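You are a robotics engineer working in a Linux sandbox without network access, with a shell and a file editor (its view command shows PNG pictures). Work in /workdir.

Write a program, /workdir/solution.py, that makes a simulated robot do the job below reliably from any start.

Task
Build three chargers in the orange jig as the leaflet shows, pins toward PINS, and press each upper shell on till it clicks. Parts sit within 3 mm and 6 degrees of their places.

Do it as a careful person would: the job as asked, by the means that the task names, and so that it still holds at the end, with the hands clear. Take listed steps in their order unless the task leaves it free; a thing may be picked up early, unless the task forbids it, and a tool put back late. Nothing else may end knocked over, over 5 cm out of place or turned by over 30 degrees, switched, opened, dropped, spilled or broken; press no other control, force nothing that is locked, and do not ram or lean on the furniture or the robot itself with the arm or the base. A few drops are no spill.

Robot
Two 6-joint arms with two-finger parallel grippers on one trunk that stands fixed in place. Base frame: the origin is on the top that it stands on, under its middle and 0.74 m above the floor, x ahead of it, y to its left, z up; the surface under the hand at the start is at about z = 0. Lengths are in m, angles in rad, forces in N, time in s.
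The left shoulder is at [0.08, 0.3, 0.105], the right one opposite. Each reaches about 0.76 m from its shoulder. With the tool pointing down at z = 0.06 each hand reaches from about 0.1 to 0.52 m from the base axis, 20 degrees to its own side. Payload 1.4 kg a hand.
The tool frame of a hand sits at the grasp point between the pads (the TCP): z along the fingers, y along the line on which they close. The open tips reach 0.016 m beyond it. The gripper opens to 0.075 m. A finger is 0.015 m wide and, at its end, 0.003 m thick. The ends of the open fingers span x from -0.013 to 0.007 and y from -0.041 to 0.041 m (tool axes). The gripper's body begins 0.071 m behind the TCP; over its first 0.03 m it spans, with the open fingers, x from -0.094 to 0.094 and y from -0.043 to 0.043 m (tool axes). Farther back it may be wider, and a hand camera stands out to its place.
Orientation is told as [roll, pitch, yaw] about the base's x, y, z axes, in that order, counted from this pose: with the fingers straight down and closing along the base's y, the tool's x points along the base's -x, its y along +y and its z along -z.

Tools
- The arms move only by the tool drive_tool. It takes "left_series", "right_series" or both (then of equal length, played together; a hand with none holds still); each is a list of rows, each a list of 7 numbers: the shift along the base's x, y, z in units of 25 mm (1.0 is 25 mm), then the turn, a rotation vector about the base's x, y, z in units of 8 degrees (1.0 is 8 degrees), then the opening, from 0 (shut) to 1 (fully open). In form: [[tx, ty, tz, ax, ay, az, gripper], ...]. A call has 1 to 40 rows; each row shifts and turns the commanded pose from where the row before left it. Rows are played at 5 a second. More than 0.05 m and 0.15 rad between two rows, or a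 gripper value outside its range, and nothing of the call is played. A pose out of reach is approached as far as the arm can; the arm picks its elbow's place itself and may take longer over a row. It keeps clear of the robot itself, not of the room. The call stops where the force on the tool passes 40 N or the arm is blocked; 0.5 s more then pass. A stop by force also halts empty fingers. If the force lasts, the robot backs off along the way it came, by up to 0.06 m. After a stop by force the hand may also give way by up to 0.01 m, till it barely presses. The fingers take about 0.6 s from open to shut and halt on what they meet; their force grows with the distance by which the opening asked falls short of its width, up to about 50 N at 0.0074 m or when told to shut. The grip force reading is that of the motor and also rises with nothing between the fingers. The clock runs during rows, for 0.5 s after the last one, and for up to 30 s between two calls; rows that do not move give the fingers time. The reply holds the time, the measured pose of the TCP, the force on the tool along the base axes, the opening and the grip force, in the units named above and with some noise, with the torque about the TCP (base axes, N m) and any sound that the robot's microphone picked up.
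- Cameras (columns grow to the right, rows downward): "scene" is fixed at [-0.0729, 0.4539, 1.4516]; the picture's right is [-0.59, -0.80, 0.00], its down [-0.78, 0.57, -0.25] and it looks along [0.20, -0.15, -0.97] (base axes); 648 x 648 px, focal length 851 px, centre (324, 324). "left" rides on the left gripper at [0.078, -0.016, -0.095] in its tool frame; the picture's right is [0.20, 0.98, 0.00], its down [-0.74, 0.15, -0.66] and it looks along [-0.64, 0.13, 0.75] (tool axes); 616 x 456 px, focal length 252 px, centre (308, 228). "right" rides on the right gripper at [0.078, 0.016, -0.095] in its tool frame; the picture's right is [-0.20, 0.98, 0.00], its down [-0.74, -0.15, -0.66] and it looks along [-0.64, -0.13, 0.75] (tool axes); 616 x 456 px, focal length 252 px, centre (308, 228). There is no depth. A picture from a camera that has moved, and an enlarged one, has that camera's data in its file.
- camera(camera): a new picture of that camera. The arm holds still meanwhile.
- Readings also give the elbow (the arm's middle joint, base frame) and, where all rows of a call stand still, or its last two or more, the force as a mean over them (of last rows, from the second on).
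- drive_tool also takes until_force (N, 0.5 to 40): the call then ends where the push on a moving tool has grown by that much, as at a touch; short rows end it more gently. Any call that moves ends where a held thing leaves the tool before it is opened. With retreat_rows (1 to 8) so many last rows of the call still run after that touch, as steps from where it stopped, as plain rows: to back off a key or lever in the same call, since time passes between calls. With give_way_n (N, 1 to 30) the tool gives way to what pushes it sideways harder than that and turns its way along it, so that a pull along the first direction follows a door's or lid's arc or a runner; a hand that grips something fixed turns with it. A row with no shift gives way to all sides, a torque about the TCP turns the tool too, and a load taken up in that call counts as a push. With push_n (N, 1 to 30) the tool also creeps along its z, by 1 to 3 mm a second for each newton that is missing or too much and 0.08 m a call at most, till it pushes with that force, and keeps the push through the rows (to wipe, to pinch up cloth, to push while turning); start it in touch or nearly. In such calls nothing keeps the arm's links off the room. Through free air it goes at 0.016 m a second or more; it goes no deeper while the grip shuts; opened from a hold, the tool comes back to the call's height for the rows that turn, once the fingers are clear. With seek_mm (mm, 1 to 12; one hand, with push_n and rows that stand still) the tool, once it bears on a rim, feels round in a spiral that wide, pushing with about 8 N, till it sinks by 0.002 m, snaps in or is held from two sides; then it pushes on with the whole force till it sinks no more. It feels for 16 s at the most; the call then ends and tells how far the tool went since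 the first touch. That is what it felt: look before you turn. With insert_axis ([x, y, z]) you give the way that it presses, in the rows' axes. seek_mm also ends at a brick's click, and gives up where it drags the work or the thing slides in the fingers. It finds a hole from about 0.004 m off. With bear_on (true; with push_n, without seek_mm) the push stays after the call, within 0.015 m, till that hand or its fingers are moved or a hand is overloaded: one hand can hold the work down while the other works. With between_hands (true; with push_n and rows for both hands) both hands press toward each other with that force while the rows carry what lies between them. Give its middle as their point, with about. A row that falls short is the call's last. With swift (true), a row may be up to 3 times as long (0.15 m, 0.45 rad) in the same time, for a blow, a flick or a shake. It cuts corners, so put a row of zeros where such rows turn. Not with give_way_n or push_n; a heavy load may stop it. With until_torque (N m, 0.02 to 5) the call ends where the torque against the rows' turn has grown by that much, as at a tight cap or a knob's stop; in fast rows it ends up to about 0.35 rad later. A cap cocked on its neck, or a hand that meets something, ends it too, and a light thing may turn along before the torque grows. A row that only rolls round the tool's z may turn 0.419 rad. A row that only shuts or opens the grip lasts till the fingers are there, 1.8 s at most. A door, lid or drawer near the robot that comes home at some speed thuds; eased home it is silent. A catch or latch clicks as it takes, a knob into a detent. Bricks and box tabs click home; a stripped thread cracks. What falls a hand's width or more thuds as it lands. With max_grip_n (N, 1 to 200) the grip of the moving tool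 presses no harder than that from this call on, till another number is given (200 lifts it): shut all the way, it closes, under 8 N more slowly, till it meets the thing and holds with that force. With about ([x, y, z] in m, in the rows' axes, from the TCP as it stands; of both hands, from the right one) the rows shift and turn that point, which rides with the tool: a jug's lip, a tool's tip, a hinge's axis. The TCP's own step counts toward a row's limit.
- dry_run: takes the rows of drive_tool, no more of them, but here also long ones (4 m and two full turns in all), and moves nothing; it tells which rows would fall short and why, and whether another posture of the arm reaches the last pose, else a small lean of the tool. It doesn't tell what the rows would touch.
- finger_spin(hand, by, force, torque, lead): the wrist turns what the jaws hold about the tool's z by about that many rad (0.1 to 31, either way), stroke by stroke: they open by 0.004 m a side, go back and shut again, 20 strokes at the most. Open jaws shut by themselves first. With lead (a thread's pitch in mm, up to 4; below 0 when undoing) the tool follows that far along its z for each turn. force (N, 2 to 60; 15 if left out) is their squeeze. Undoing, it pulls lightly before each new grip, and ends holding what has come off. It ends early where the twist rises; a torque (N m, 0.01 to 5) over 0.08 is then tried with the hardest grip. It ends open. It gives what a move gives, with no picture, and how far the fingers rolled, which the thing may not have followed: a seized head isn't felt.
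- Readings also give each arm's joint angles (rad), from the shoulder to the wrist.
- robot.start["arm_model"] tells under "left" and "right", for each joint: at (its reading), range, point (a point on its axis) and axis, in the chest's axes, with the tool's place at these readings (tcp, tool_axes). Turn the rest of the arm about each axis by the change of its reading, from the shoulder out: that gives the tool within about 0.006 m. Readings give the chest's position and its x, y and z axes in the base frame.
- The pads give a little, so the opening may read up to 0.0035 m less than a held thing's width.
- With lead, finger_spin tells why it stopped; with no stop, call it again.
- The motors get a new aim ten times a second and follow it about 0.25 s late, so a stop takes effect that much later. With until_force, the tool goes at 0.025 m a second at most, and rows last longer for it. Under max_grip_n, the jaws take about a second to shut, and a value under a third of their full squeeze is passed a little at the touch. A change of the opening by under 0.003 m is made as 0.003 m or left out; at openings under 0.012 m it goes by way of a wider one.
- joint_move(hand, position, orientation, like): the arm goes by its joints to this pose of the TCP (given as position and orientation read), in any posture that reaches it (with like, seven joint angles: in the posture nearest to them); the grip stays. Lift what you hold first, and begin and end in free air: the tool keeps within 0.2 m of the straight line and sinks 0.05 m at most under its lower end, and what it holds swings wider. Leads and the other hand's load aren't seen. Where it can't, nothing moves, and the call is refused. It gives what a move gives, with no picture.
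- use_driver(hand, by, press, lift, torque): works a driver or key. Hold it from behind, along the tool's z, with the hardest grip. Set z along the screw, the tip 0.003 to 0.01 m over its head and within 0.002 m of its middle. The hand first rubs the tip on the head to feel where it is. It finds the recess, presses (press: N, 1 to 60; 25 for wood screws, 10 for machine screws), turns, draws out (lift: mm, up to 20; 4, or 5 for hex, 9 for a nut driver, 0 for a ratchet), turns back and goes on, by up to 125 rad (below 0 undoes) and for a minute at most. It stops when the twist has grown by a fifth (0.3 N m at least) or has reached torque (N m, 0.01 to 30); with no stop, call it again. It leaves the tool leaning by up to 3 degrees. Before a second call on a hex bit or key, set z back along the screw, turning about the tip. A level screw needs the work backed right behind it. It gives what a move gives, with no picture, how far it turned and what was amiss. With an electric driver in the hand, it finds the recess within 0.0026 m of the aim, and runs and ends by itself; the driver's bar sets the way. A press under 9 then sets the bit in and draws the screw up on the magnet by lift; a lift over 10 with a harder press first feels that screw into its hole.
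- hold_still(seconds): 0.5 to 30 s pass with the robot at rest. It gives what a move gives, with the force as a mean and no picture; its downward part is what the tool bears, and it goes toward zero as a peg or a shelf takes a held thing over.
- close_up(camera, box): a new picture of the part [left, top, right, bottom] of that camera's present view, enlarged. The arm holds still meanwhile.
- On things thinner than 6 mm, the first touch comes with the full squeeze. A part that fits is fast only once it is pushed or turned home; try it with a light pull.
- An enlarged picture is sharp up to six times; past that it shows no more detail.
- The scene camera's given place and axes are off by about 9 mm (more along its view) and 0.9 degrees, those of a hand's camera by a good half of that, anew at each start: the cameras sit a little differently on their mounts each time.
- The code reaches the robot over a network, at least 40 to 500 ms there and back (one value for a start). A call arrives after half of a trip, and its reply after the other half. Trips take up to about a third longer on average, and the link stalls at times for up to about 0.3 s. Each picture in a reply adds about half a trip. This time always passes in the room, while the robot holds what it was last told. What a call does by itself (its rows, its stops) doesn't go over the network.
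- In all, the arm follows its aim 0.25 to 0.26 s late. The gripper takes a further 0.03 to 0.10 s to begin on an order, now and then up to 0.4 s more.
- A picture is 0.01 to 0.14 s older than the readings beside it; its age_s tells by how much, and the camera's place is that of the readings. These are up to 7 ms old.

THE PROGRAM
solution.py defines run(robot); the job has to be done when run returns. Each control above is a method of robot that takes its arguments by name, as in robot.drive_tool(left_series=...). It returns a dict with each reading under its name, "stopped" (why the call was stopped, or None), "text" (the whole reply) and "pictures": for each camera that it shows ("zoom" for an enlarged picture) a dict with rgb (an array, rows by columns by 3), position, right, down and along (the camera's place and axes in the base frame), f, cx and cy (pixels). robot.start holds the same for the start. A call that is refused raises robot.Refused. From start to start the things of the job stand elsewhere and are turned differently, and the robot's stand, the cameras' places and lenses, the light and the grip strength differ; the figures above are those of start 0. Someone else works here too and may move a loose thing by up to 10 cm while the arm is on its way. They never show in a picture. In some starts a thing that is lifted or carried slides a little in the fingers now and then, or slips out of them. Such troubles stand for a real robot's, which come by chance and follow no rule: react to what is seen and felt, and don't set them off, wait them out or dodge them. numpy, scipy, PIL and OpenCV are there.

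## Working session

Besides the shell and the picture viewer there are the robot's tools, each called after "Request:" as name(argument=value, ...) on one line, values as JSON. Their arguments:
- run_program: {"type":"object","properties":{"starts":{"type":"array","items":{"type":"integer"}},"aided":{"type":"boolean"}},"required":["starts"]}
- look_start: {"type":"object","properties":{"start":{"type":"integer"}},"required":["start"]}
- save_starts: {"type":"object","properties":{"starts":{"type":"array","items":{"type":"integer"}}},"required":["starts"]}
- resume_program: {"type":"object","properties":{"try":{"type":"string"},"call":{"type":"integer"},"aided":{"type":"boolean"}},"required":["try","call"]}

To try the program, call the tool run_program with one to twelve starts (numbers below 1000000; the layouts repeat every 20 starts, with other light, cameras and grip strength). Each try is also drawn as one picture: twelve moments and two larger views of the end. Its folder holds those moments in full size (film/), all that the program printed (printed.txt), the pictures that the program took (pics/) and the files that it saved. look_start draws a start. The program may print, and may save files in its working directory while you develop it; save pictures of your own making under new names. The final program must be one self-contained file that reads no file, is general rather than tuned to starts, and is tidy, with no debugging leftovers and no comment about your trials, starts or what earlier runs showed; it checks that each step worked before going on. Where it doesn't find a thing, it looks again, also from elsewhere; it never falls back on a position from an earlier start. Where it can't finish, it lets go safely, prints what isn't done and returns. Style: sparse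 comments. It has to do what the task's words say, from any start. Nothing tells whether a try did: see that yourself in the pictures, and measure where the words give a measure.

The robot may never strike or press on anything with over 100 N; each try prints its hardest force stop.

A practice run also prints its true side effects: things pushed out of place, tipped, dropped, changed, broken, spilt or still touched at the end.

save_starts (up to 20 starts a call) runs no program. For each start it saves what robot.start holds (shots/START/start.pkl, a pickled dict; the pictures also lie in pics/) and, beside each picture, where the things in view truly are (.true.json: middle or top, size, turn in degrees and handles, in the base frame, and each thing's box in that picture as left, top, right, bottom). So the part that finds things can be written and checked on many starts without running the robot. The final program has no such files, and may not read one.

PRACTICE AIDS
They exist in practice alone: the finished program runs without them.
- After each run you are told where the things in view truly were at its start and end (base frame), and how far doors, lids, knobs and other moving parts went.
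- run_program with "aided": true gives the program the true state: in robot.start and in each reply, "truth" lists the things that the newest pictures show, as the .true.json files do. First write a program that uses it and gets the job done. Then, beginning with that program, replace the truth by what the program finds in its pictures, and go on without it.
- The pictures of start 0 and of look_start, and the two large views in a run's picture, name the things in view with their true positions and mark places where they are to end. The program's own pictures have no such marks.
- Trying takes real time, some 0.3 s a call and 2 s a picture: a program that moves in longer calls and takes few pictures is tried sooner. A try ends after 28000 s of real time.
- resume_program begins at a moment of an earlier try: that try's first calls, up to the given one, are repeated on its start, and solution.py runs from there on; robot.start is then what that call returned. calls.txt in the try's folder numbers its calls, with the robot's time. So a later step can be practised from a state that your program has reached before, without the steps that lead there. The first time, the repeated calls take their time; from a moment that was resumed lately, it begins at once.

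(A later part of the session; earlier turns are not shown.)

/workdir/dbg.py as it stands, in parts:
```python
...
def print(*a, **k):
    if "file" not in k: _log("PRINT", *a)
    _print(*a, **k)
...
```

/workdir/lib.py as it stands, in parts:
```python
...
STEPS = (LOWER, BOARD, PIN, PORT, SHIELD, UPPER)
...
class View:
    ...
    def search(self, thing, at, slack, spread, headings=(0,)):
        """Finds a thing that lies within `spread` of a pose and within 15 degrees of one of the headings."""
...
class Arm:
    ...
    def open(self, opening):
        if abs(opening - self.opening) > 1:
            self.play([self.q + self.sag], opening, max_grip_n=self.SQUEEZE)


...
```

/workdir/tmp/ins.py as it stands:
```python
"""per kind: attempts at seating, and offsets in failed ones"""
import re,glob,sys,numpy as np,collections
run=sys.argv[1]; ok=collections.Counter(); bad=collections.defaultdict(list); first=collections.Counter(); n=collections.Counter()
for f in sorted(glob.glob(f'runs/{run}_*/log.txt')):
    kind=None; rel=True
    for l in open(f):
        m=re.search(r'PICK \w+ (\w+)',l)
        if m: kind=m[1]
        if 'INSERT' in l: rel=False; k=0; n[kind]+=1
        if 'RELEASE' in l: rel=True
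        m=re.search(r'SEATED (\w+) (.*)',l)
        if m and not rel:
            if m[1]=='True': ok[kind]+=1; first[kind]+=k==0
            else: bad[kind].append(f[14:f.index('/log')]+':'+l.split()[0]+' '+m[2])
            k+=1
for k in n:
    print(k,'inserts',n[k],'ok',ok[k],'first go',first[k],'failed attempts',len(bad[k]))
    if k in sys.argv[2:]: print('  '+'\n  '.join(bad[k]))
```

View /workdir/tmp/ov.png

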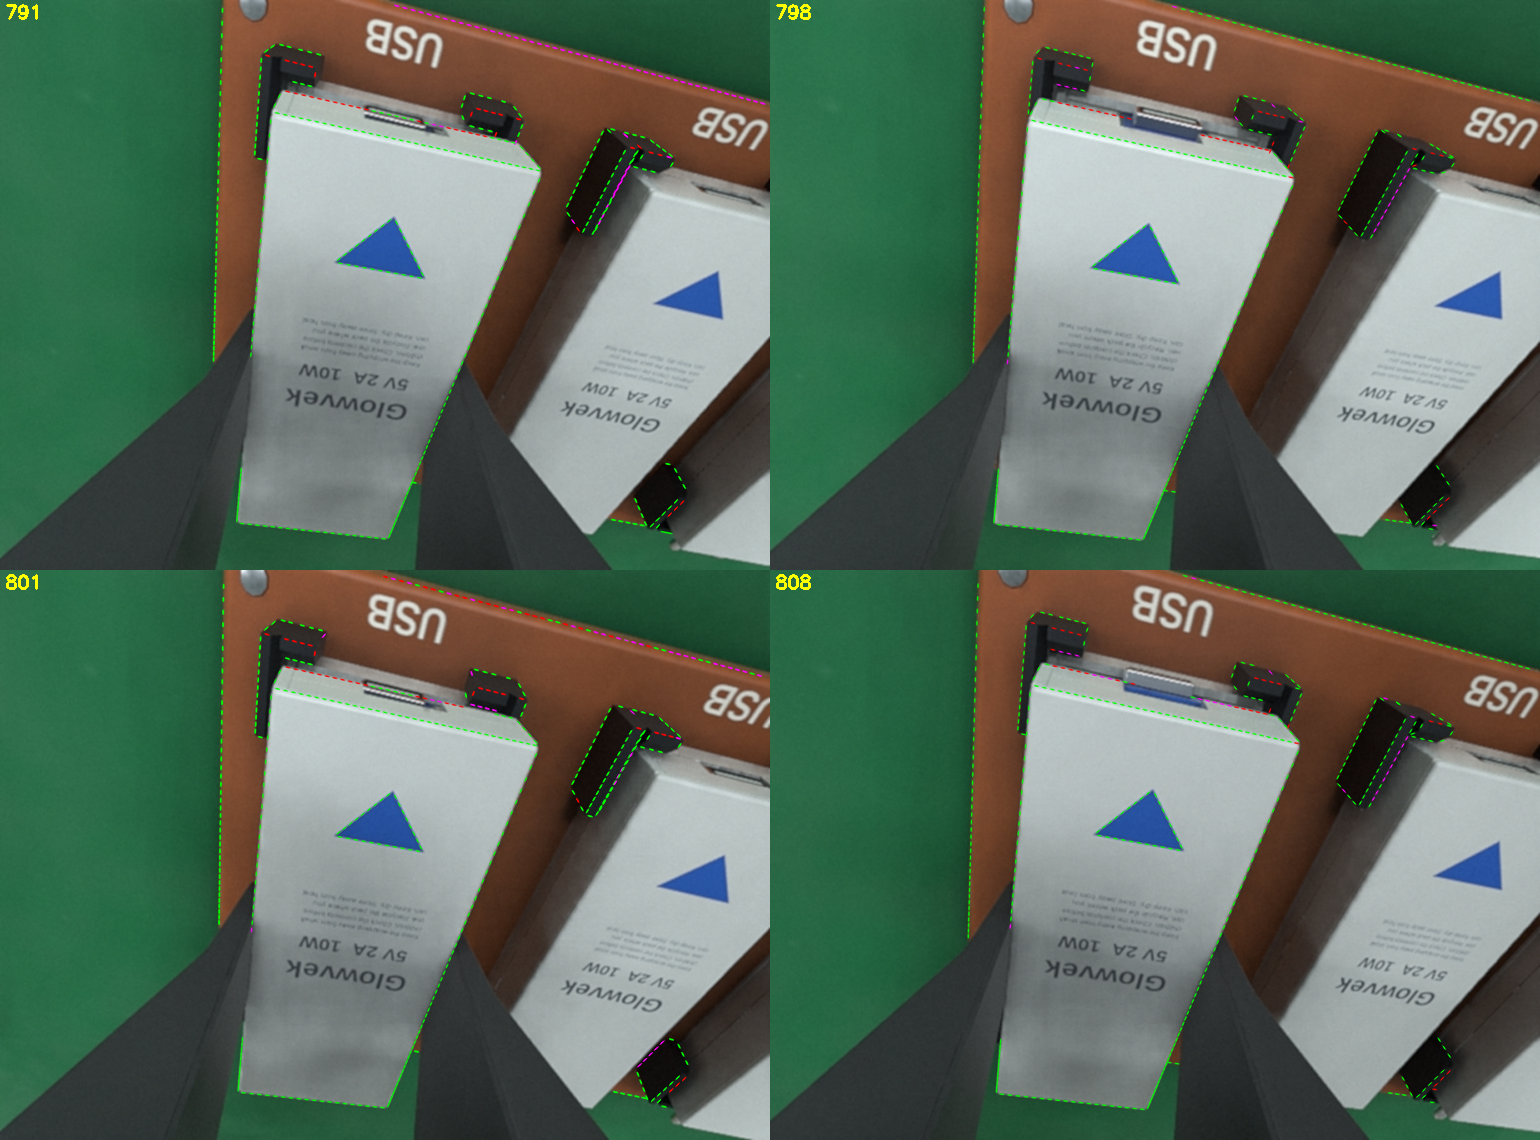

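```bash
cd /workdir && for s in 61 63; do n=$(grep -n "upper shell off.* -4[0-9] \|upper shell off.* -39 " runs/027_start$s/log.txt | awk -F'off' '{split($2,a," "); if (a[3]<9) print}' | head -1 | cut -d: -f1); sed -n "$((n-12)),$((n+0))p" runs/027_start$s/log.txt | grep -v "fit #\|best #" | cut -c1-150; echo; done
```

```text
 651   1216   bay 0 upper shell off -2.5 -1.8 17.5 93 -55 3 grip -1.5 0.1 0.5 -5 -4 1
 652   1218    l move0 110100 OFF -1.9 -2.9 11.6 91 -39 2 miss -0.3 0.6 0.5 1 0 -1 F [-0.4, 1.3, 0.6]
 653   1220    l move0 000111 OFF -1.7 1.0 13.1 111 -40 4 miss 2.4 0.7 -1.3 5 -8 -6 F [-2.3, 0.5, 0.9]
 654   1222    l move0 100111 OFF 0.3 1.6 13.1 93 -49 4 miss 0.7 0.4 -0.7 -1 -2 -5 F [1.6, -1.5, -0.5]
 655   1224    l move0 010101 OFF 0.6 1.1 13.0 93 -47 0 miss 0.3 0.7 -0.9 0 -1 -1 F [-2.8, -0.1, 0.3]
 656   1226    l move0 110111 OFF 1.2 1.8 10.5 58 -45 4 miss -0.1 0.2 0.8 -0 -2 -5 F [-1.4, -0.4, 1.1]
 657   1228    l move0 100011 OFF 0.6 2.2 10.1 20 -45 5 miss 0.4 -0.2 0.0 -3 -1 -6 F [-3.1, -1.5, -1.4]
 658   1230    l move0 010111 OFF 1.1 1.5 7.5 17 -40 0 miss -0.4 0.4 0.2 -1 1 -1 F [-1.5, -0.1, 0.1]
 659   1232    l move0 100011 OFF 0.8 1.9 7.4 3 -40 0 miss 0.2 0.1 -0.0 -2 -1 -0 F [-1.6, -1.3, 0.2]
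 660   1234   bay 0 upper shell off 1.1 1.4 7.9 3 -43 -3 grip -1.5 0.1 0.5 -5 -4 1

 674   1562   bay 0 upper shell off -1.9 -2.7 16.6 89 -51 -0 grip 1.1 0.0 0.3 -0 -2 2
 675   1564    l move0 110100 OFF -2.8 -2.9 11.2 89 -29 4 miss 0.5 0.7 0.9 -1 -6 -3 F [-1.8, 0.3, -1.1]
 676   1567    l move0 110101 OFF 1.6 1.1 11.9 91 -49 4 miss -0.6 0.9 0.2 -0 1 -4 F [1.0, -1.4, -1.7]
 677   1570    l move0 100001 OFF 1.5 1.3 11.9 89 -49 2 miss 0.0 0.6 0.0 2 1 -1 F [0.1, -1.0, -1.3]
 678   1573    l move0 100001 OFF 1.6 1.4 11.9 89 -49 2 miss -0.2 0.5 0.0 0 0 -1 F [-1.3, -1.5, -1.2]
 679   1576    l move0 100011 OFF 1.5 1.5 11.2 49 -51 4 miss -0.2 0.4 0.2 -0 2 -3 F [-1.4, -1.0, -1.3]
 680   1578    l move0 110011 OFF 0.9 1.5 9.1 26 -44 5 miss -0.0 0.5 0.5 -4 -2 -5 F [-2.9, -0.9, -0.8]
 681   1580    l move0 110011 OFF 1.3 1.9 7.7 5 -39 6 miss -0.8 -0.1 0.3 0 -2 -7 F [-2.3, -0.8, -0.5]
 682   1584    l move0 000001 OFF 1.7 1.6 8.2 3 -40 2 miss -0.4 0.5 -0.5 2 1 0 F [-2.0, -1.4, -1.2]
 683   1587   bay 0 upper shell off 1.4 1.8 8.2 2 -39 5 grip 1.1 0.0 0.3 -0 -2 2
```

```bash
cd /workdir && python tmp/ins.py 027 port heat board upper; awk '$1>=396 && $1<=430' runs/027_start60/log.txt | grep -v "fit #.*jig\|lower shell" | cut -c1-150
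```

```text
lower inserts 36 ok 36 first go 36 failed attempts 0
board inserts 36 ok 36 first go 27 failed attempts 10
  60:144 1.3 -0.5 3.0 -3 -57 11
  63:159 1.3 0.2 3.8 -9 -51 -7
  65:187 1.4 -0.6 3.8 -10 -57 -3
  65:261 1.0 0.5 4.2 2 -43 -3
  66:141 1.5 -0.6 4.7 -11 -36 3
  67:201 1.4 -0.2 5.7 -6 -10 -7
  67:235 1.0 -0.6 5.5 -4 -5 -8
  69:126 0.4 -1.1 5.7 -10 -21 4
  70:181 0.3 -1.4 7.9 -4 4 -0
  71:182 1.2 -0.8 4.5 -4 -41 -4
pin inserts 36 ok 36 first go 36 failed attempts 0
port inserts 38 ok 36 first go 29 failed attempts 17
  60:379 1.0 -0.8 7.8 -0 2 -8
  60:461 1.0 -0.3 7.8 -2 -1 11
  60:470 1.2 0.4 7.8 1 5 -3
  60:477 2.1 -0.1 7.9 -2 6 18
  60:510 0.9 0.4 7.8 1 7 -15
  60:518 0.8 -0.2 7.8 -2 2 -2
  63:439 1.0 -0.4 7.8 -2 -3 16
  63:448 1.1 -0.0 7.8 0 -1 2
  65:432 1.3 -0.6 7.8 -1 0 1
  65:479 2.7 -2.6 7.8 -1 -0 3
  65:491 1.4 -0.6 7.8 1 1 -1
  65:524 2.7 -0.1 7.8 -1 -0 16
  65:539 -0.1 0.4 7.8 1 -0 -2
  67:406 1.4 -0.7 7.8 -0 1 -13
  67:415 0.6 -0.6 7.8 -0 1 -4
  67:422 0.7 -0.6 7.8 -0 1 -9
  70:377 0.9 -0.4 7.8 -1 -3 5
heat inserts 38 ok 37 first go 32 failed attempts 13
  64:583 1.5 0.7 0.0 -0 -1 15
  64:667 1.9 1.3 4.8 0 -3 -17
  64:699 2.2 -1.9 4.8 -0 1 -22
  70:482 2.8 0.3 4.9 -1 -3 -3
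  70:494 1.5 0.0 4.9 -2 -4 -19
  70:505 1.0 -0.5 4.8 0 -4 -12
  70:514 -1.3 -1.4 4.8 0 -4 -13
  70:526 1.2 0.5 4.8 0 -3 -22
  70:535 0.4 0.6 4.8 -0 -3 -15
  70:547 -0.3 -0.4 4.8 0 -1 -10
  71:458 2.3 0.3 4.8 -0 0 6
  71:577 1.5 -0.1 -0.1 -2 1 -12
  72:504 -2.2 2.3 7.6 4 5 4
upper inserts 37 ok 36 first go 34 failed attempts 5
  64:793 1.5 -1.4 4.8 -2 3 -7
  66:579 4.1 -0.6 7.3 -3 -25 1
  66:611 4.1 -0.3 7.1 -1 -28 1
  66:643 3.9 -0.0 6.9 -0 -25 0
  66:672 0.4 -0.2 4.9 -0 -105 -6
 396    654    l move35 111111 at [365.5 636.2  52.9] miss 0.2 -0.2 -1.0 -1 7 0 | dq [  2.   8. -10.   8.   4.   2.] sag [-4.  1. -6. -1. -2. -6.] F [
 397    655     best #397 port block 1.00/54 at [373.87 638.85   5.94] d 5.9 5.2 1.9 16 11 36
 397    655     fit #397 port block 0.98/56 at [373.8  638.97   6.05] d 5.8 5.3 2.1 -19 38 -3098
 397    655       unlike #397 port block 0.11 yaw -0.28
 397    655       unlike #397 port block 0.17 yaw 2.86
 397    655       unlike #397 port block 0.11 yaw -0.28
 398    656    l move2 111111 at [371.8 640.7  54.3] miss 0.6 -1.8 -2.4 -7 2 -1 | dq [ 2.  4.  2.  0. -4.  2.] sag [-3.  3. -5. -1. -3. -5.] F [-5.5, 
 399    657     best #399 port block 1.00/56 at [374.32 637.75   3.89] d 1.2 -0.5 -0.1 15 16 -4
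 399    657     fit #399 port block 1.00/56 at [374.3  637.84   3.86] d 1.2 -0.5 -0.1 31 -30 3141
 399    657       unlike #399 port block 0.12 yaw -0.29
 399    657       unlike #399 port block 0.18 yaw 2.86
 399    657       unlike #399 port block 0.12 yaw -0.29
 400    659    l move6 111111 at [372.1 637.4  26.9] miss 1.2 0.6 3.2 5 -2 -0 | dq [  2.   1. -14.   9.   3.   1.] sag [ -3.   3. -10.   2.  -3.  -4.]
 401    660    l move0 001100 at [373.4 639.7  31.1] miss -0.2 -1.4 -1.3 -4 4 -0 | dq [ 2.  1.  3.  1. -0.  2.] sag [-3.  3. -9.  2. -3. -4.] F [-4.6,
 402    661    l move0 100111 at [372.  639.1  28.3] miss 1.2 -0.9 2.2 1 1 -4 | dq [ 4.  0. -9.  8.  1. -0.] sag [-2.  3. -9.  5. -2. -4.] F [4.8, 2.2
 403    662    l move0 100011 at [372.7 638.   30.3] miss 0.7 -0.0 -0.4 -0 -2 -3 | dq [ 1.  1.  0. -2. -1. -2.] sag [-1.  3. -9.  5. -3. -5.] F [-3.4,
 404    663    l open 0 -> 17.2 28.0
 405    664     fit #405 port block 0.29/48 at [374.36 638.18   3.39] d -0.2 -0.2 -0.9 0 -9 -2
 405    665     best #405 port block 0.68/66 at [368.02 639.45  16.76] d -6.6 -0.7 12.5 14 -46 4
 405    665 INSERT left 0
 406    672    l move30 111111 OFF 1.5 0.6 26.7 2 -4 1 miss -1.4 -0.6 -4.8 -2 4 -1 F [-0.9, 0.5, 3.9]
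 407    673     fit #407 port block 0.59/68 at [247.37 346.37  44.12] d -1.1 0.7 2.2 -2 -13 -2
 407    673     best #407 port block 0.88/48 at [255.36 346.14  30.18] d 6.7 0.5 -11.8 24 62 1
 407    673   bay 0 port block off 9.5 0.1 16.2 21 51 4 grip 1.9 1.0 -0.9 38 -2 6
 408    676    l move5 111111 OFF 8.5 1.1 16.4 15 -35 0 miss -7.7 -0.6 -5.8 -14 35 -1 F [2.5, -0.9, 6.0]
 409    677    l move0 010100 OFF 6.8 0.7 16.0 12 -9 -0 miss -6.0 -0.7 -4.1 -4 27 0 F [-1.5, -0.7, 5.2]
 410    679    l move0 001001 OFF 6.8 0.6 16.1 11 -11 -5 miss -6.4 -0.6 -4.4 -2 22 1 F [2.8, 0.5, 8.1]
 411    681    l move0 110101 OFF 5.6 1.0 16.2 7 16 -0 miss -5.0 -1.0 -4.2 -2 17 1 F [-1.2, 0.4, 6.7]
 412    682    l move0 011101 OFF 6.3 0.7 16.1 14 -26 5 miss -5.7 -0.5 -5.6 -4 27 -2 F [1.4, 0.5, 8.9]
 413    683    l move0 010101 OFF 5.9 0.1 15.6 11 -9 -2 miss -5.2 -0.0 -4.0 -3 26 2 F [-1.8, -0.8, 8.6]
 414    685    l move0 110100 OFF 5.3 0.7 15.6 7 10 2 miss -4.7 -0.7 -3.9 -2 20 -1 F [-0.7, 0.0, 9.8]
 415    686     fit #415 port block 0.80/50 at [252.29 346.23  29.8 ] d 0.0 0.0 0.0 4 1 1
 415    686   bay 0 port block off 7.4 0.3 15.8 7 8 -5 grip 1.9 1.0 -0.9 38 -2 6
 416    688    l move0 101000 OFF 7.1 0.5 15.9 9 2 -5 miss -6.5 -0.4 -4.6 -5 27 3 F [3.5, -0.8, 11.2]
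 417    689    l move0 101000 OFF 6.6 0.8 15.8 8 -8 -4 miss -5.8 -0.7 -4.4 -3 31 2 F [3.4, 0.3, 12.5]
 418    690    l move0 001001 OFF 6.4 0.2 15.7 11 -19 -8 miss -5.7 -0.1 -4.2 -5 31 2 F [2.2, 1.1, 13.1]
 419    692    l move0 110101 OFF 6.0 0.5 15.6 11 -6 -3 miss -5.2 -0.5 -4.0 -5 29 4 F [-1.0, -0.2, 12.1]
 420    694    l move0 010101 OFF 5.8 0.2 15.6 7 11 -7 miss -5.1 -0.3 -3.8 -2 23 -1 F [1.4, 0.6, 12.3]
 421    696    l move0 111101 OFF 6.3 0.6 15.4 13 -34 -1 miss -5.5 -0.5 -4.9 -5 35 2 F [2.1, 0.9, 15.3]
 422    697     fit #422 port block 0.78/52 at [249.09 345.83  30.95] d -2.1 -0.4 1.7 0 30 3
 422    697   bay 0 port block off 4.2 -0.0 17.0 12 -4 2 grip 0.6 1.4 0.8 38 -32 9
 423    698    l move0 110101 OFF 4.1 0.5 16.4 8 20 2 miss -3.7 -0.5 -4.6 -1 14 -1 F [1.3, -2.2, 16.1]
 424    700    l move0 011100 OFF 4.0 0.5 16.4 12 -25 3 miss -3.4 -0.6 -6.0 -1 26 -0 F [1.9, -0.2, 17.4]
 425    701    l move0 010101 OFF 3.7 0.5 16.3 8 -6 -3 miss -3.3 -0.5 -4.8 -1 17 3 F [-0.3, -0.7, 17.1]
 426    703    l move0 010100 OFF 3.6 0.1 16.6 4 22 -3 miss -3.4 -0.1 -4.9 -1 5 0 F [1.0, -0.4, 16.8]
 427    704    l move0 111100 OFF 3.3 0.5 16.2 10 -19 -3 miss -2.9 -0.5 -5.7 -3 20 2 F [1.0, -0.8, 19.1]
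 428    706    l move0 010100 OFF 2.9 0.3 16.0 5 4 -3 miss -2.7 -0.3 -4.5 -0 9 0 F [0.3, -1.1, 18.8]
 428    706 PRINT something is in the port block's way; trying again
 428    706 RECOVER left
 428    706 SET_DOWN left 
 429    714    l move26 111111 at [371.4 635.1  49.5] miss 2.0 2.9 4.4 13 -4 -3 | dq [  1.   5. -25.   9.   7.  -2.] sag [-1.  6. -9.  3. -1. -6.] F [
 430    715     fit #430 port block 0.82/51 at [371.78 634.52  21.68] d 1.9 0.5 -1.1 7 -41 -1
```

```bash
cd /workdir && python ov.py 027_start60 399 405 407 415
```

```text
(no output)
```

View /workdir/tmp/ov.png

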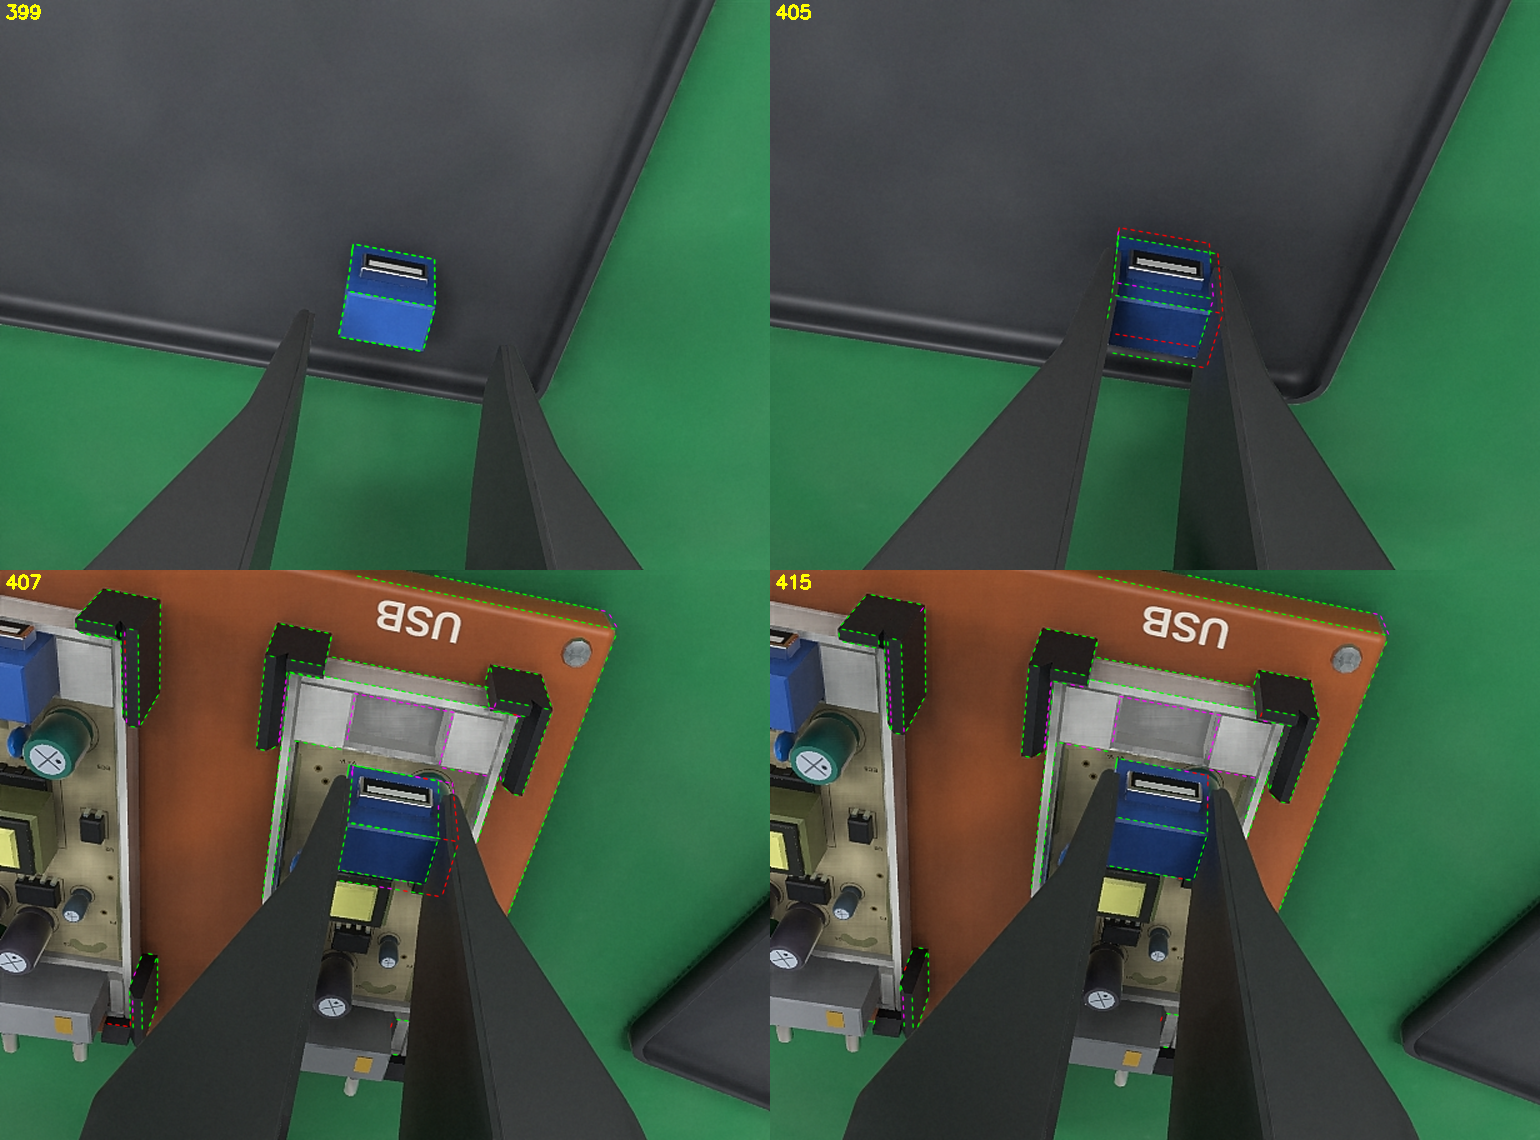

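```bash
cd /workdir && cat > tmp/bias.py <<'E'
import re,glob,sys,numpy as np,collections
from lib import STEPS
np.set_printoptions(precision=2,suppress=True,linewidth=200)
K={k.name.split()[0]:k for k in STEPS}
D=collections.defaultdict(list)
for run in sys.argv[1:]:
  for f in sorted(glob.glob(f'runs/{run}_*/log.txt')):
    kind=None; seq=[]; pre=None; last=None; k=0
    for l in open(f):
        m=re.search(r'PICK (\w+) (\w+)',l)
        if m: arm,kind=m[1],m[2]; k=0
        m=re.search(r'OFF (\S+) (\S+) (\S+) (\S+) (\S+) (\S+)',l)
        if m: seq.append(np.array(m.groups(),float))
        m=re.search(r'bay \d .* off (\S+) (\S+) (\S+) (\S+) (\S+) (\S+)',l)
        if m: pre,last,path,seq=last,np.array(m.groups(),float),seq,[]
        m=re.search(r'SEATED (\w+) (.*)',l)
        if m and path:
            p=np.array(path); e=K[kind].entry
            i=np.argmin(np.abs(p[:,2]-e-0.5))
            D[kind].append((m[1]=='True',k,arm=='left',*pre[:2],*p[i,:2],*(np.array(m[2].split(),float)-p[-1])[:3])); k+=1
for kind,v in D.items():
    v=np.array(v,float); a=v[v[:,1]==0]
    print(kind,len(a),'ok',a[:,0].mean().round(2),'pre',a[:,3:5].mean(0),'entry',a[:,5:7].mean(0),a[:,5:7].std(0),'jump',a[:,7:].mean(0),a[:,7:].std(0))
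    est=v[:,5]+v[:,7]
    for name,x in (('entry x',v[:,5]),('entry+jump x',est)):
        print('    ',name,' '.join(f"[{lo:+.1f}] {int(v[(x>=lo)&(x<lo+.5),0].sum())}/{((x>=lo)&(x<lo+.5)).sum()}" for lo in np.arange(-2,2.1,.5)))
E
PYTHONPATH=. python tmp/bias.py 023 024 027
```

```text
Traceback (most recent call last):
  File "/workdir/tmp/bias.py", line 2, in <module>
    from lib import STEPS
  File "/workdir/lib.py", line 8, in <module>
    import cv2
ModuleNotFoundError: No module named 'cv2'
```

```bash
cd /workdir; ls; wc -l src/*.py; cat build.sh; cat ed.py; cat src/a_geometry.py
```

```text
build.sh
c10.py
c2.py
c3.py
c4.py
c5.py
c6.py
c7.py
c8.py
c9.py
c_jig.py
c_jig2.py
c_lo.py
c_small.py
calib.py
crop.py
dbg.py
dev.py
disc.py
ed.py
held.py
kin.py
lib.py
mont.py
old
ov.py
p9.py
pics
probe_lib.py
res.py
res2.py
runs
shots
solution.py
spot.py
src
src_024
src_026
src_027
start0
tmp
vis.py
x1.py
x2.py
x3.py
x4.py
x5.py
x6.py
  137 src/a_geometry.py
  140 src/b_things.py
  290 src/c_vision.py
  280 src/d_arm.py
  516 src/e_job.py
 1363 total
#!/bin/bash
cd /workdir; cat src/[a-e]_*.py > lib.py
if [ "$1" = final ]; then cp lib.py solution.py; else cat lib.py dbg.py $1 > solution.py; fi
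python -m pyflakes lib.py 2>/dev/null; python -c "import lib"; wc -l lib.py
B, C, D, J = "src/b_things.py", "src/c_vision.py", "src/d_arm.py", "src/e_job.py"
def sub(path, old, new):
    s = open(path).read()
    assert s.count(old) == 1, (path, old[:60], s.count(old))
    open(path, "w").write(s.replace(old, new))
def between(path, a, b, new):
    s = open(path).read()
    i = s.index(a); j = s.index(b, i + 1) if b else len(s)
    open(path, "w").write(s[:i] + new + s[j:])
"""Builds three chargers in the jig, steering each part by the hand's camera.

Lengths are in mm and poses are 4 x 4 matrices. A part's frame has its origin under its middle and x toward PINS.
"""
import itertools
from dataclasses import dataclass

import cv2
import numpy as np
from scipy.optimize import linear_sum_assignment
from scipy.spatial import ConvexHull
from scipy.spatial.transform import Rotation as Rot


class Trouble(Exception):
    """A step didn't work out."""


class Replan(Exception):
    """A part lies otherwise than was planned for."""


# ---------------------------------------------------------------- geometry

def pose(p=(0, 0, 0), turn=(0, 0, 0)):
    T = np.eye(4)
    T[:3, :3] = cv2.Rodrigues(np.array(turn, float))[0]
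    T[:3, 3] = p
    return T


def flat(x, y, z, yaw=0):
    return pose((x, y, z), (0, 0, yaw))


def frame(metres, axes):
    return pose(np.array(metres) * 1000, Rot.from_matrix(np.transpose(axes)).as_rotvec())


def inv(T):
    M = np.eye(4)
    M[:3, :3] = T[:3, :3].T
    M[:3, 3] = -T[:3, :3].T @ T[:3, 3]
    return M


def put(T, pts):
    return np.asarray(pts, float) @ T[:3, :3].T + T[:3, 3]


def twist(T):
    return np.r_[T[:3, 3], Rot.from_matrix(T[:3, :3]).as_rotvec()]


def shift_between(A, B):
    """The shift and the turn, along the base's axes, that take A to B."""
    return np.r_[B[:3, 3] - A[:3, 3], twist(B @ inv(A))[3:]]


def raised(T, height):
    return flat(0, 0, height) @ T


def yaw_of(T):
    return float(np.arctan2(T[1, 0] - T[0, 1], T[0, 0] + T[1, 1]))


def apart(A, B):
    return float(np.linalg.norm((A - B)[:2, 3]))


def unit(v):
    return v / (np.linalg.norm(v, axis=-1, keepdims=True) + 1e-12)


def box(xs, ys, zs):
    return list(itertools.product(xs, ys, zs))


def span(half, step):
    return step * np.arange(-(half // step), half // step + 1)


def slopes(f, size):
    """The derivatives of f at zero, one column for each of its numbers."""
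    return np.column_stack([(f(1e-4 * d) - f(-1e-4 * d)) / 2e-4 for d in np.eye(size)])


class Solid:
    """A convex piece with its rough colours; `bevel` is how far its top and bottom edges are broken."""

    def __init__(self, pts, top, side=None, bevel=(0, 0), track=True):
        pts = np.array(pts, float)
        hull = ConvexHull(pts)
        self.pts = pts[hull.vertices]
        self.planes = hull.equations[np.unique(hull.equations.round(4) + 0.0, axis=0, return_index=True)[1]]
        self.top, self.side = np.array(top), np.array(side or top)
        on = np.abs(self.pts @ self.planes[:, :3].T + self.planes[:, 3]) < 0.01
        self.edges = []
        for a, b in itertools.combinations(range(len(self.planes)), 2):
            ends = self.pts[on[:, a] & on[:, b]]
            lean = self.planes[a, 2] + self.planes[b, 2]
            if len(ends) == 2 and (lean > 0.9 if track == "top" else track):
                broken = bevel[0] if lean > 0.9 else bevel[1] if lean < -0.9 else 0
                self.edges.append(np.r_[ends[0], ends[1], self.planes[a, :3], self.planes[b, :3], broken])

    def shade(self, upward):
        return self.side + np.clip(upward, 0, 1)[:, None] * (self.top - self.side)


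class Shape:
    def __init__(self, solids):
        self.solids = solids
        self.pts = np.vstack([s.pts for s in solids])
        self.edges = np.array([e for s in solids for e in s.edges])
        self.centre = (self.pts.min(0) + self.pts.max(0)) / 2
        self.size = np.ptp(self.pts, axis=0)
        self.balls = np.array([np.r_[s.pts.mean(0), np.linalg.norm(s.pts - s.pts.mean(0), axis=1).max()]
                               for s in solids])

    def cast(self, eye, rays, up):
        """Depth and colour of what each unit ray hits first."""
        depth, colour = np.full(len(rays), np.inf), np.zeros((len(rays), 3))
        to = self.balls[:, :3] - eye
        near = (to ** 2).sum(1) - np.maximum(rays @ to.T, 0) ** 2 < self.balls[:, 3] ** 2
        for k in np.flatnonzero(near.any(0)):
            solid, i = self.solids[k], np.flatnonzero(near[:, k])
            slope = rays[i] @ solid.planes[:, :3].T
            slope[np.abs(slope) < 1e-9] = 1e-9
            t = -(solid.planes[:, :3] @ eye + solid.planes[:, 3]) / slope
            enter = np.where(slope < 0, t, -np.inf)
            first = enter.max(1)
            hit = (first < np.where(slope > 0, t, np.inf).min(1)) & (first > 0) & (first < depth[i])
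            depth[i[hit]], colour[i[hit]] = first[hit], solid.shade(solid.planes[enter.argmax(1)[hit], :3] @ up)
        return depth, colour
```

```bash
cd /workdir; cat src/b_things.py
```

```text
# ---------------------------------------------------------------- the things

GROUND, DARK, WHITE, GREY = (48, 78, 66), (45, 44, 43), (215, 215, 210), (125, 125, 122)
MAT, TRAY = (45, 120, 78), (50, 55, 65)
TRAY_FLOOR, JIG_TOP, BAYS = 4, 12, (78, 0, -78)
FINGERTIP = 16
FINGERS_DOWN = pose(turn=(0, np.pi, 0))


def ring(u, v, radius):
    return [(u + radius * np.cos(a), v + radius * np.sin(a)) for a in (np.arange(10) + 0.5) * np.pi / 5]


def upright(outline, heights):
    return [(x, y, z) for x, y in outline for z in heights]


def jig_shape():
    solids = [Solid(box((-72, 77.8), (-117.9, 117.9), (-JIG_TOP, 0)), (200, 100, 50), (120, 60, 30), (1, 1))]
    post = [(0, 0), (4, 0), (4, 15.8), (1.6, 15.8), (0, 12.8)]
    for bay, sx, sy in box(BAYS, (-1, 1), (-1, 1)):
        for pts in ([(sx * x, bay + sy * (23.5 + u), z) for u, z in post for x in (40, 60)],
                    [(sx * (56 + u), bay + sy * y, z) for u, z in post for y in (16.5, 23.5)]):
            solids.append(Solid(pts, (40, 40, 42), (25, 25, 27)))
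    return Shape(solids)


def lower_shape():
    wall, height = (WHITE, GREY, (0.2, 0.2)), (0, 10)
    solids = [Solid(box((-36, 36), (-16, 16), (2, 2.1)), (185, 185, 182), GREY, track=False),
              Solid(box((-53.5, 53.5), (-21.3, 21.3), (0, 2)), GREY, track=False)]
    for s in (-1, 1):
        solids += [Solid(box((-55.6, 55.6), (s * 21.3, s * 23.15), height), *wall),
                   Solid(box((s * 53.2, s * 55.6), (-21.3, 21.3), height), *wall),
                   Solid(box((40.3, 53.2), (s * 16.2, s * 21.3), height), WHITE, GREY, track="top"),
                   Solid(box((-53.2, -40.3), (s * 10, s * 21.3), height), WHITE, GREY, track="top"),
                   Solid(box((s * 38.8, s * 40.3), (-21.3, 21.3), (0, 7.8)), WHITE, GREY, track=False)]
    return Shape(solids)


def board_shape():
    blue, metal = (40, 110, 210), (165, 170, 185)
    cans = [(-31.15, 9.75, 15, 3.45, (30, 120, 105)), (26.6, -2.35, 17.6, 3.3, (60, 50, 65)),
            (20.4, -12.85, 17.8, 3.3, (60, 50, 65))]
    marked = [(box((-38, 38), (-20, 20), (0, 1.6)), (205, 190, 125), (90, 85, 50)),
              (box((-15.3, -0.65), (-11.25, 5.05), (14.8, 15.8)), DARK),
              (box((-12.9, -2.5), (-8.4, 2.3), (15.8, 16)), (240, 230, 110)),
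              (box((12.6, 18.8), (-4.75, 4.75), (1.6, 4.9)), DARK),
              (box((-10, -3.6), (11.6, 16.3), (1.6, 4.9)), DARK)]
    marked += [(upright(ring(x, y, 1.03 * r), (z - 0.05, z)), metal) for x, y, z, r, _ in cans]
    plain = [(box((-16.3, 0), (-12, 5.8), (1.6, 14.8)), (110, 110, 55)), (box((-20, 4), (-10.7, 4.7), (1.6, 4)), DARK),
             (box((-11, 2.5), (-17.3, -14.5), (1.6, 9.5)), blue), (box((-32.5, -26.5), (-1, 2), (1.6, 9)), blue),
             (upright(ring(15.1, 9.7, 2.3), (1.6, 10.7)), (60, 70, 80))]
    plain += [(upright(ring(x, y, r + 1.4), (1.6, z - 0.05)), colour) for x, y, z, r, colour in cans]
    return Shape([Solid(*piece, track="top") for piece in marked] + [Solid(*piece, track=False) for piece in plain])


def pin_shape():
    solids = [Solid(box((-5.8, 5.8), (-16, 16), (0, 20)), (125, 125, 132), (80, 78, 78), (0.5, 1.2))]
    for s in (-1, 1):
        solids += [Solid(box((-4, 2.07), (s * 7.43, s * 11.54), (20, 20.2)), (130, 95, 30)),
                   Solid([(x, y, z) for y, z in ring(s * 9.5, 12, 1.7) for x in (5.8, 24.5)], (135, 135, 135))]
    return Shape(solids)


def port_shape():
    return Shape([Solid(box((-5.8, 5.8), (-9, 9), (0, 19.9)), (55, 105, 185), (28, 58, 120), (0.5, 1.2)),
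                  Solid(box((-8.3, -5.8), (-6.94, 6.94), (7.9, 13.5)), (130, 135, 150), (20, 20, 20), track=False),
                  Solid(box((-8.35, -8), (-5.8, 5.8), (9.7, 13.5)), (135, 135, 135), track=False)])


def shield_shape():
    legs = [Solid(box((-11.85, 11.85), (s * 18.6, s * 19.85), (0, 15.5)), GROUND, track=False) for s in (-1, 1)]
    return Shape([Solid(box((-11.85, 11.85), (-19.85, 19.85), (15.5, 17)), (140, 140, 140), GROUND, track="top")] + legs)


def upper_shape():
    arrow = upright([(-43, 0), (-32.3, 8.9), (-32.3, -8.9)], (17, 17.05))
    return Shape([Solid(box((-55.55, 55.55), (-23.05, 23.05), (0, 17)), WHITE, GREY, (0.3, 0)),
                  Solid(arrow, (50, 95, 195), track="top")])


def finger_shape(opening):
    levels = [(FINGERTIP, (7, -4.8), (0, 2.95)), (-9, (6.5, -26.5), (0.5, 7.4)), (-48, (6.8, -59.4), (3.2, 22.9))]
    solids = [Solid(box((-60, 12), (-opening / 2 - 28, opening / 2 + 28), (-100, -48)), DARK, track=False)]
    for s in (-1, 1):
        cuts = [box(xs, [s * (opening / 2 + y) for y in ys], [z]) for z, xs, ys in levels]
        solids += [Solid(cuts[0] + cuts[1], DARK), Solid(cuts[1] + cuts[2], DARK)]
    return Shape(solids)


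@dataclass(eq=False)
class Kind:
    name: str
    shape: Shape
    seat: tuple     # its origin in the lower shell's frame
    entry: float    # how far over its seat it meets its guides
    drop: float     # how far over its seat it may be let go
    tips: tuple     # where the fingertips go
    width: float
    unlike: float   # how much a picture of it may differ from its rough colours
    tint: tuple = (1, 0, 0)

    @property
    def weights(self):
        """How much an error in each of the six ways counts over its seat."""
        return np.array([1, 1, 0.5, 25, 25, max(25, self.shape.size[0] / 2)]) / 0.7


LOWER = Kind("lower shell", lower_shape(), (0, 0, 0), 15.8, 5, (0, 0, 2), 46.3, 0.26)
BOARD = Kind("board", board_shape(), (0, 0, 3.5), 6.5, 3.2, (-7, -3, 11.6), 17.8, 0.34)
PIN = Kind("pin block", pin_shape(), (46.6, 0, 2), 8, 4, (-1, 0, 10), 32, 0.21)
PORT = Kind("port block", port_shape(), (-46.6, 0, 2), 8, 4, (-1, 0, 10), 18, 0.28, (-0.5, -0.5, 1))
SHIELD = Kind("heat shield", shield_shape(), (-7.2, 0, 5.1), 5, 2.6, (0, 0, 7.5), 40, 0.18)
UPPER = Kind("upper shell", upper_shape(), (0, 0, 10.7), 5.1, 4.4, (0, 0, 3), 46.1, 0.2)
STEPS = (LOWER, BOARD, PIN, PORT, SHIELD, UPPER)


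@dataclass(eq=False)
class Thing:
    shape: Shape
    at: np.ndarray
    kind: Kind = None
    home: np.ndarray = None   # where it last stood
    fallen: bool = False


def corners(thing, margin=0):
    return np.vstack([put(thing.at, thing.shape.pts) + d for d in box((-margin, margin), (-margin, margin), [0])])


def lowest(thing, at):
    return put(at, thing.shape.pts)[:, 2].min()


def covers(thing, at):
    return (np.abs(put(inv(thing.at), at[:3, 3]) - thing.shape.centre)[:2] < thing.shape.size[:2] / 2 + 3).all()
```

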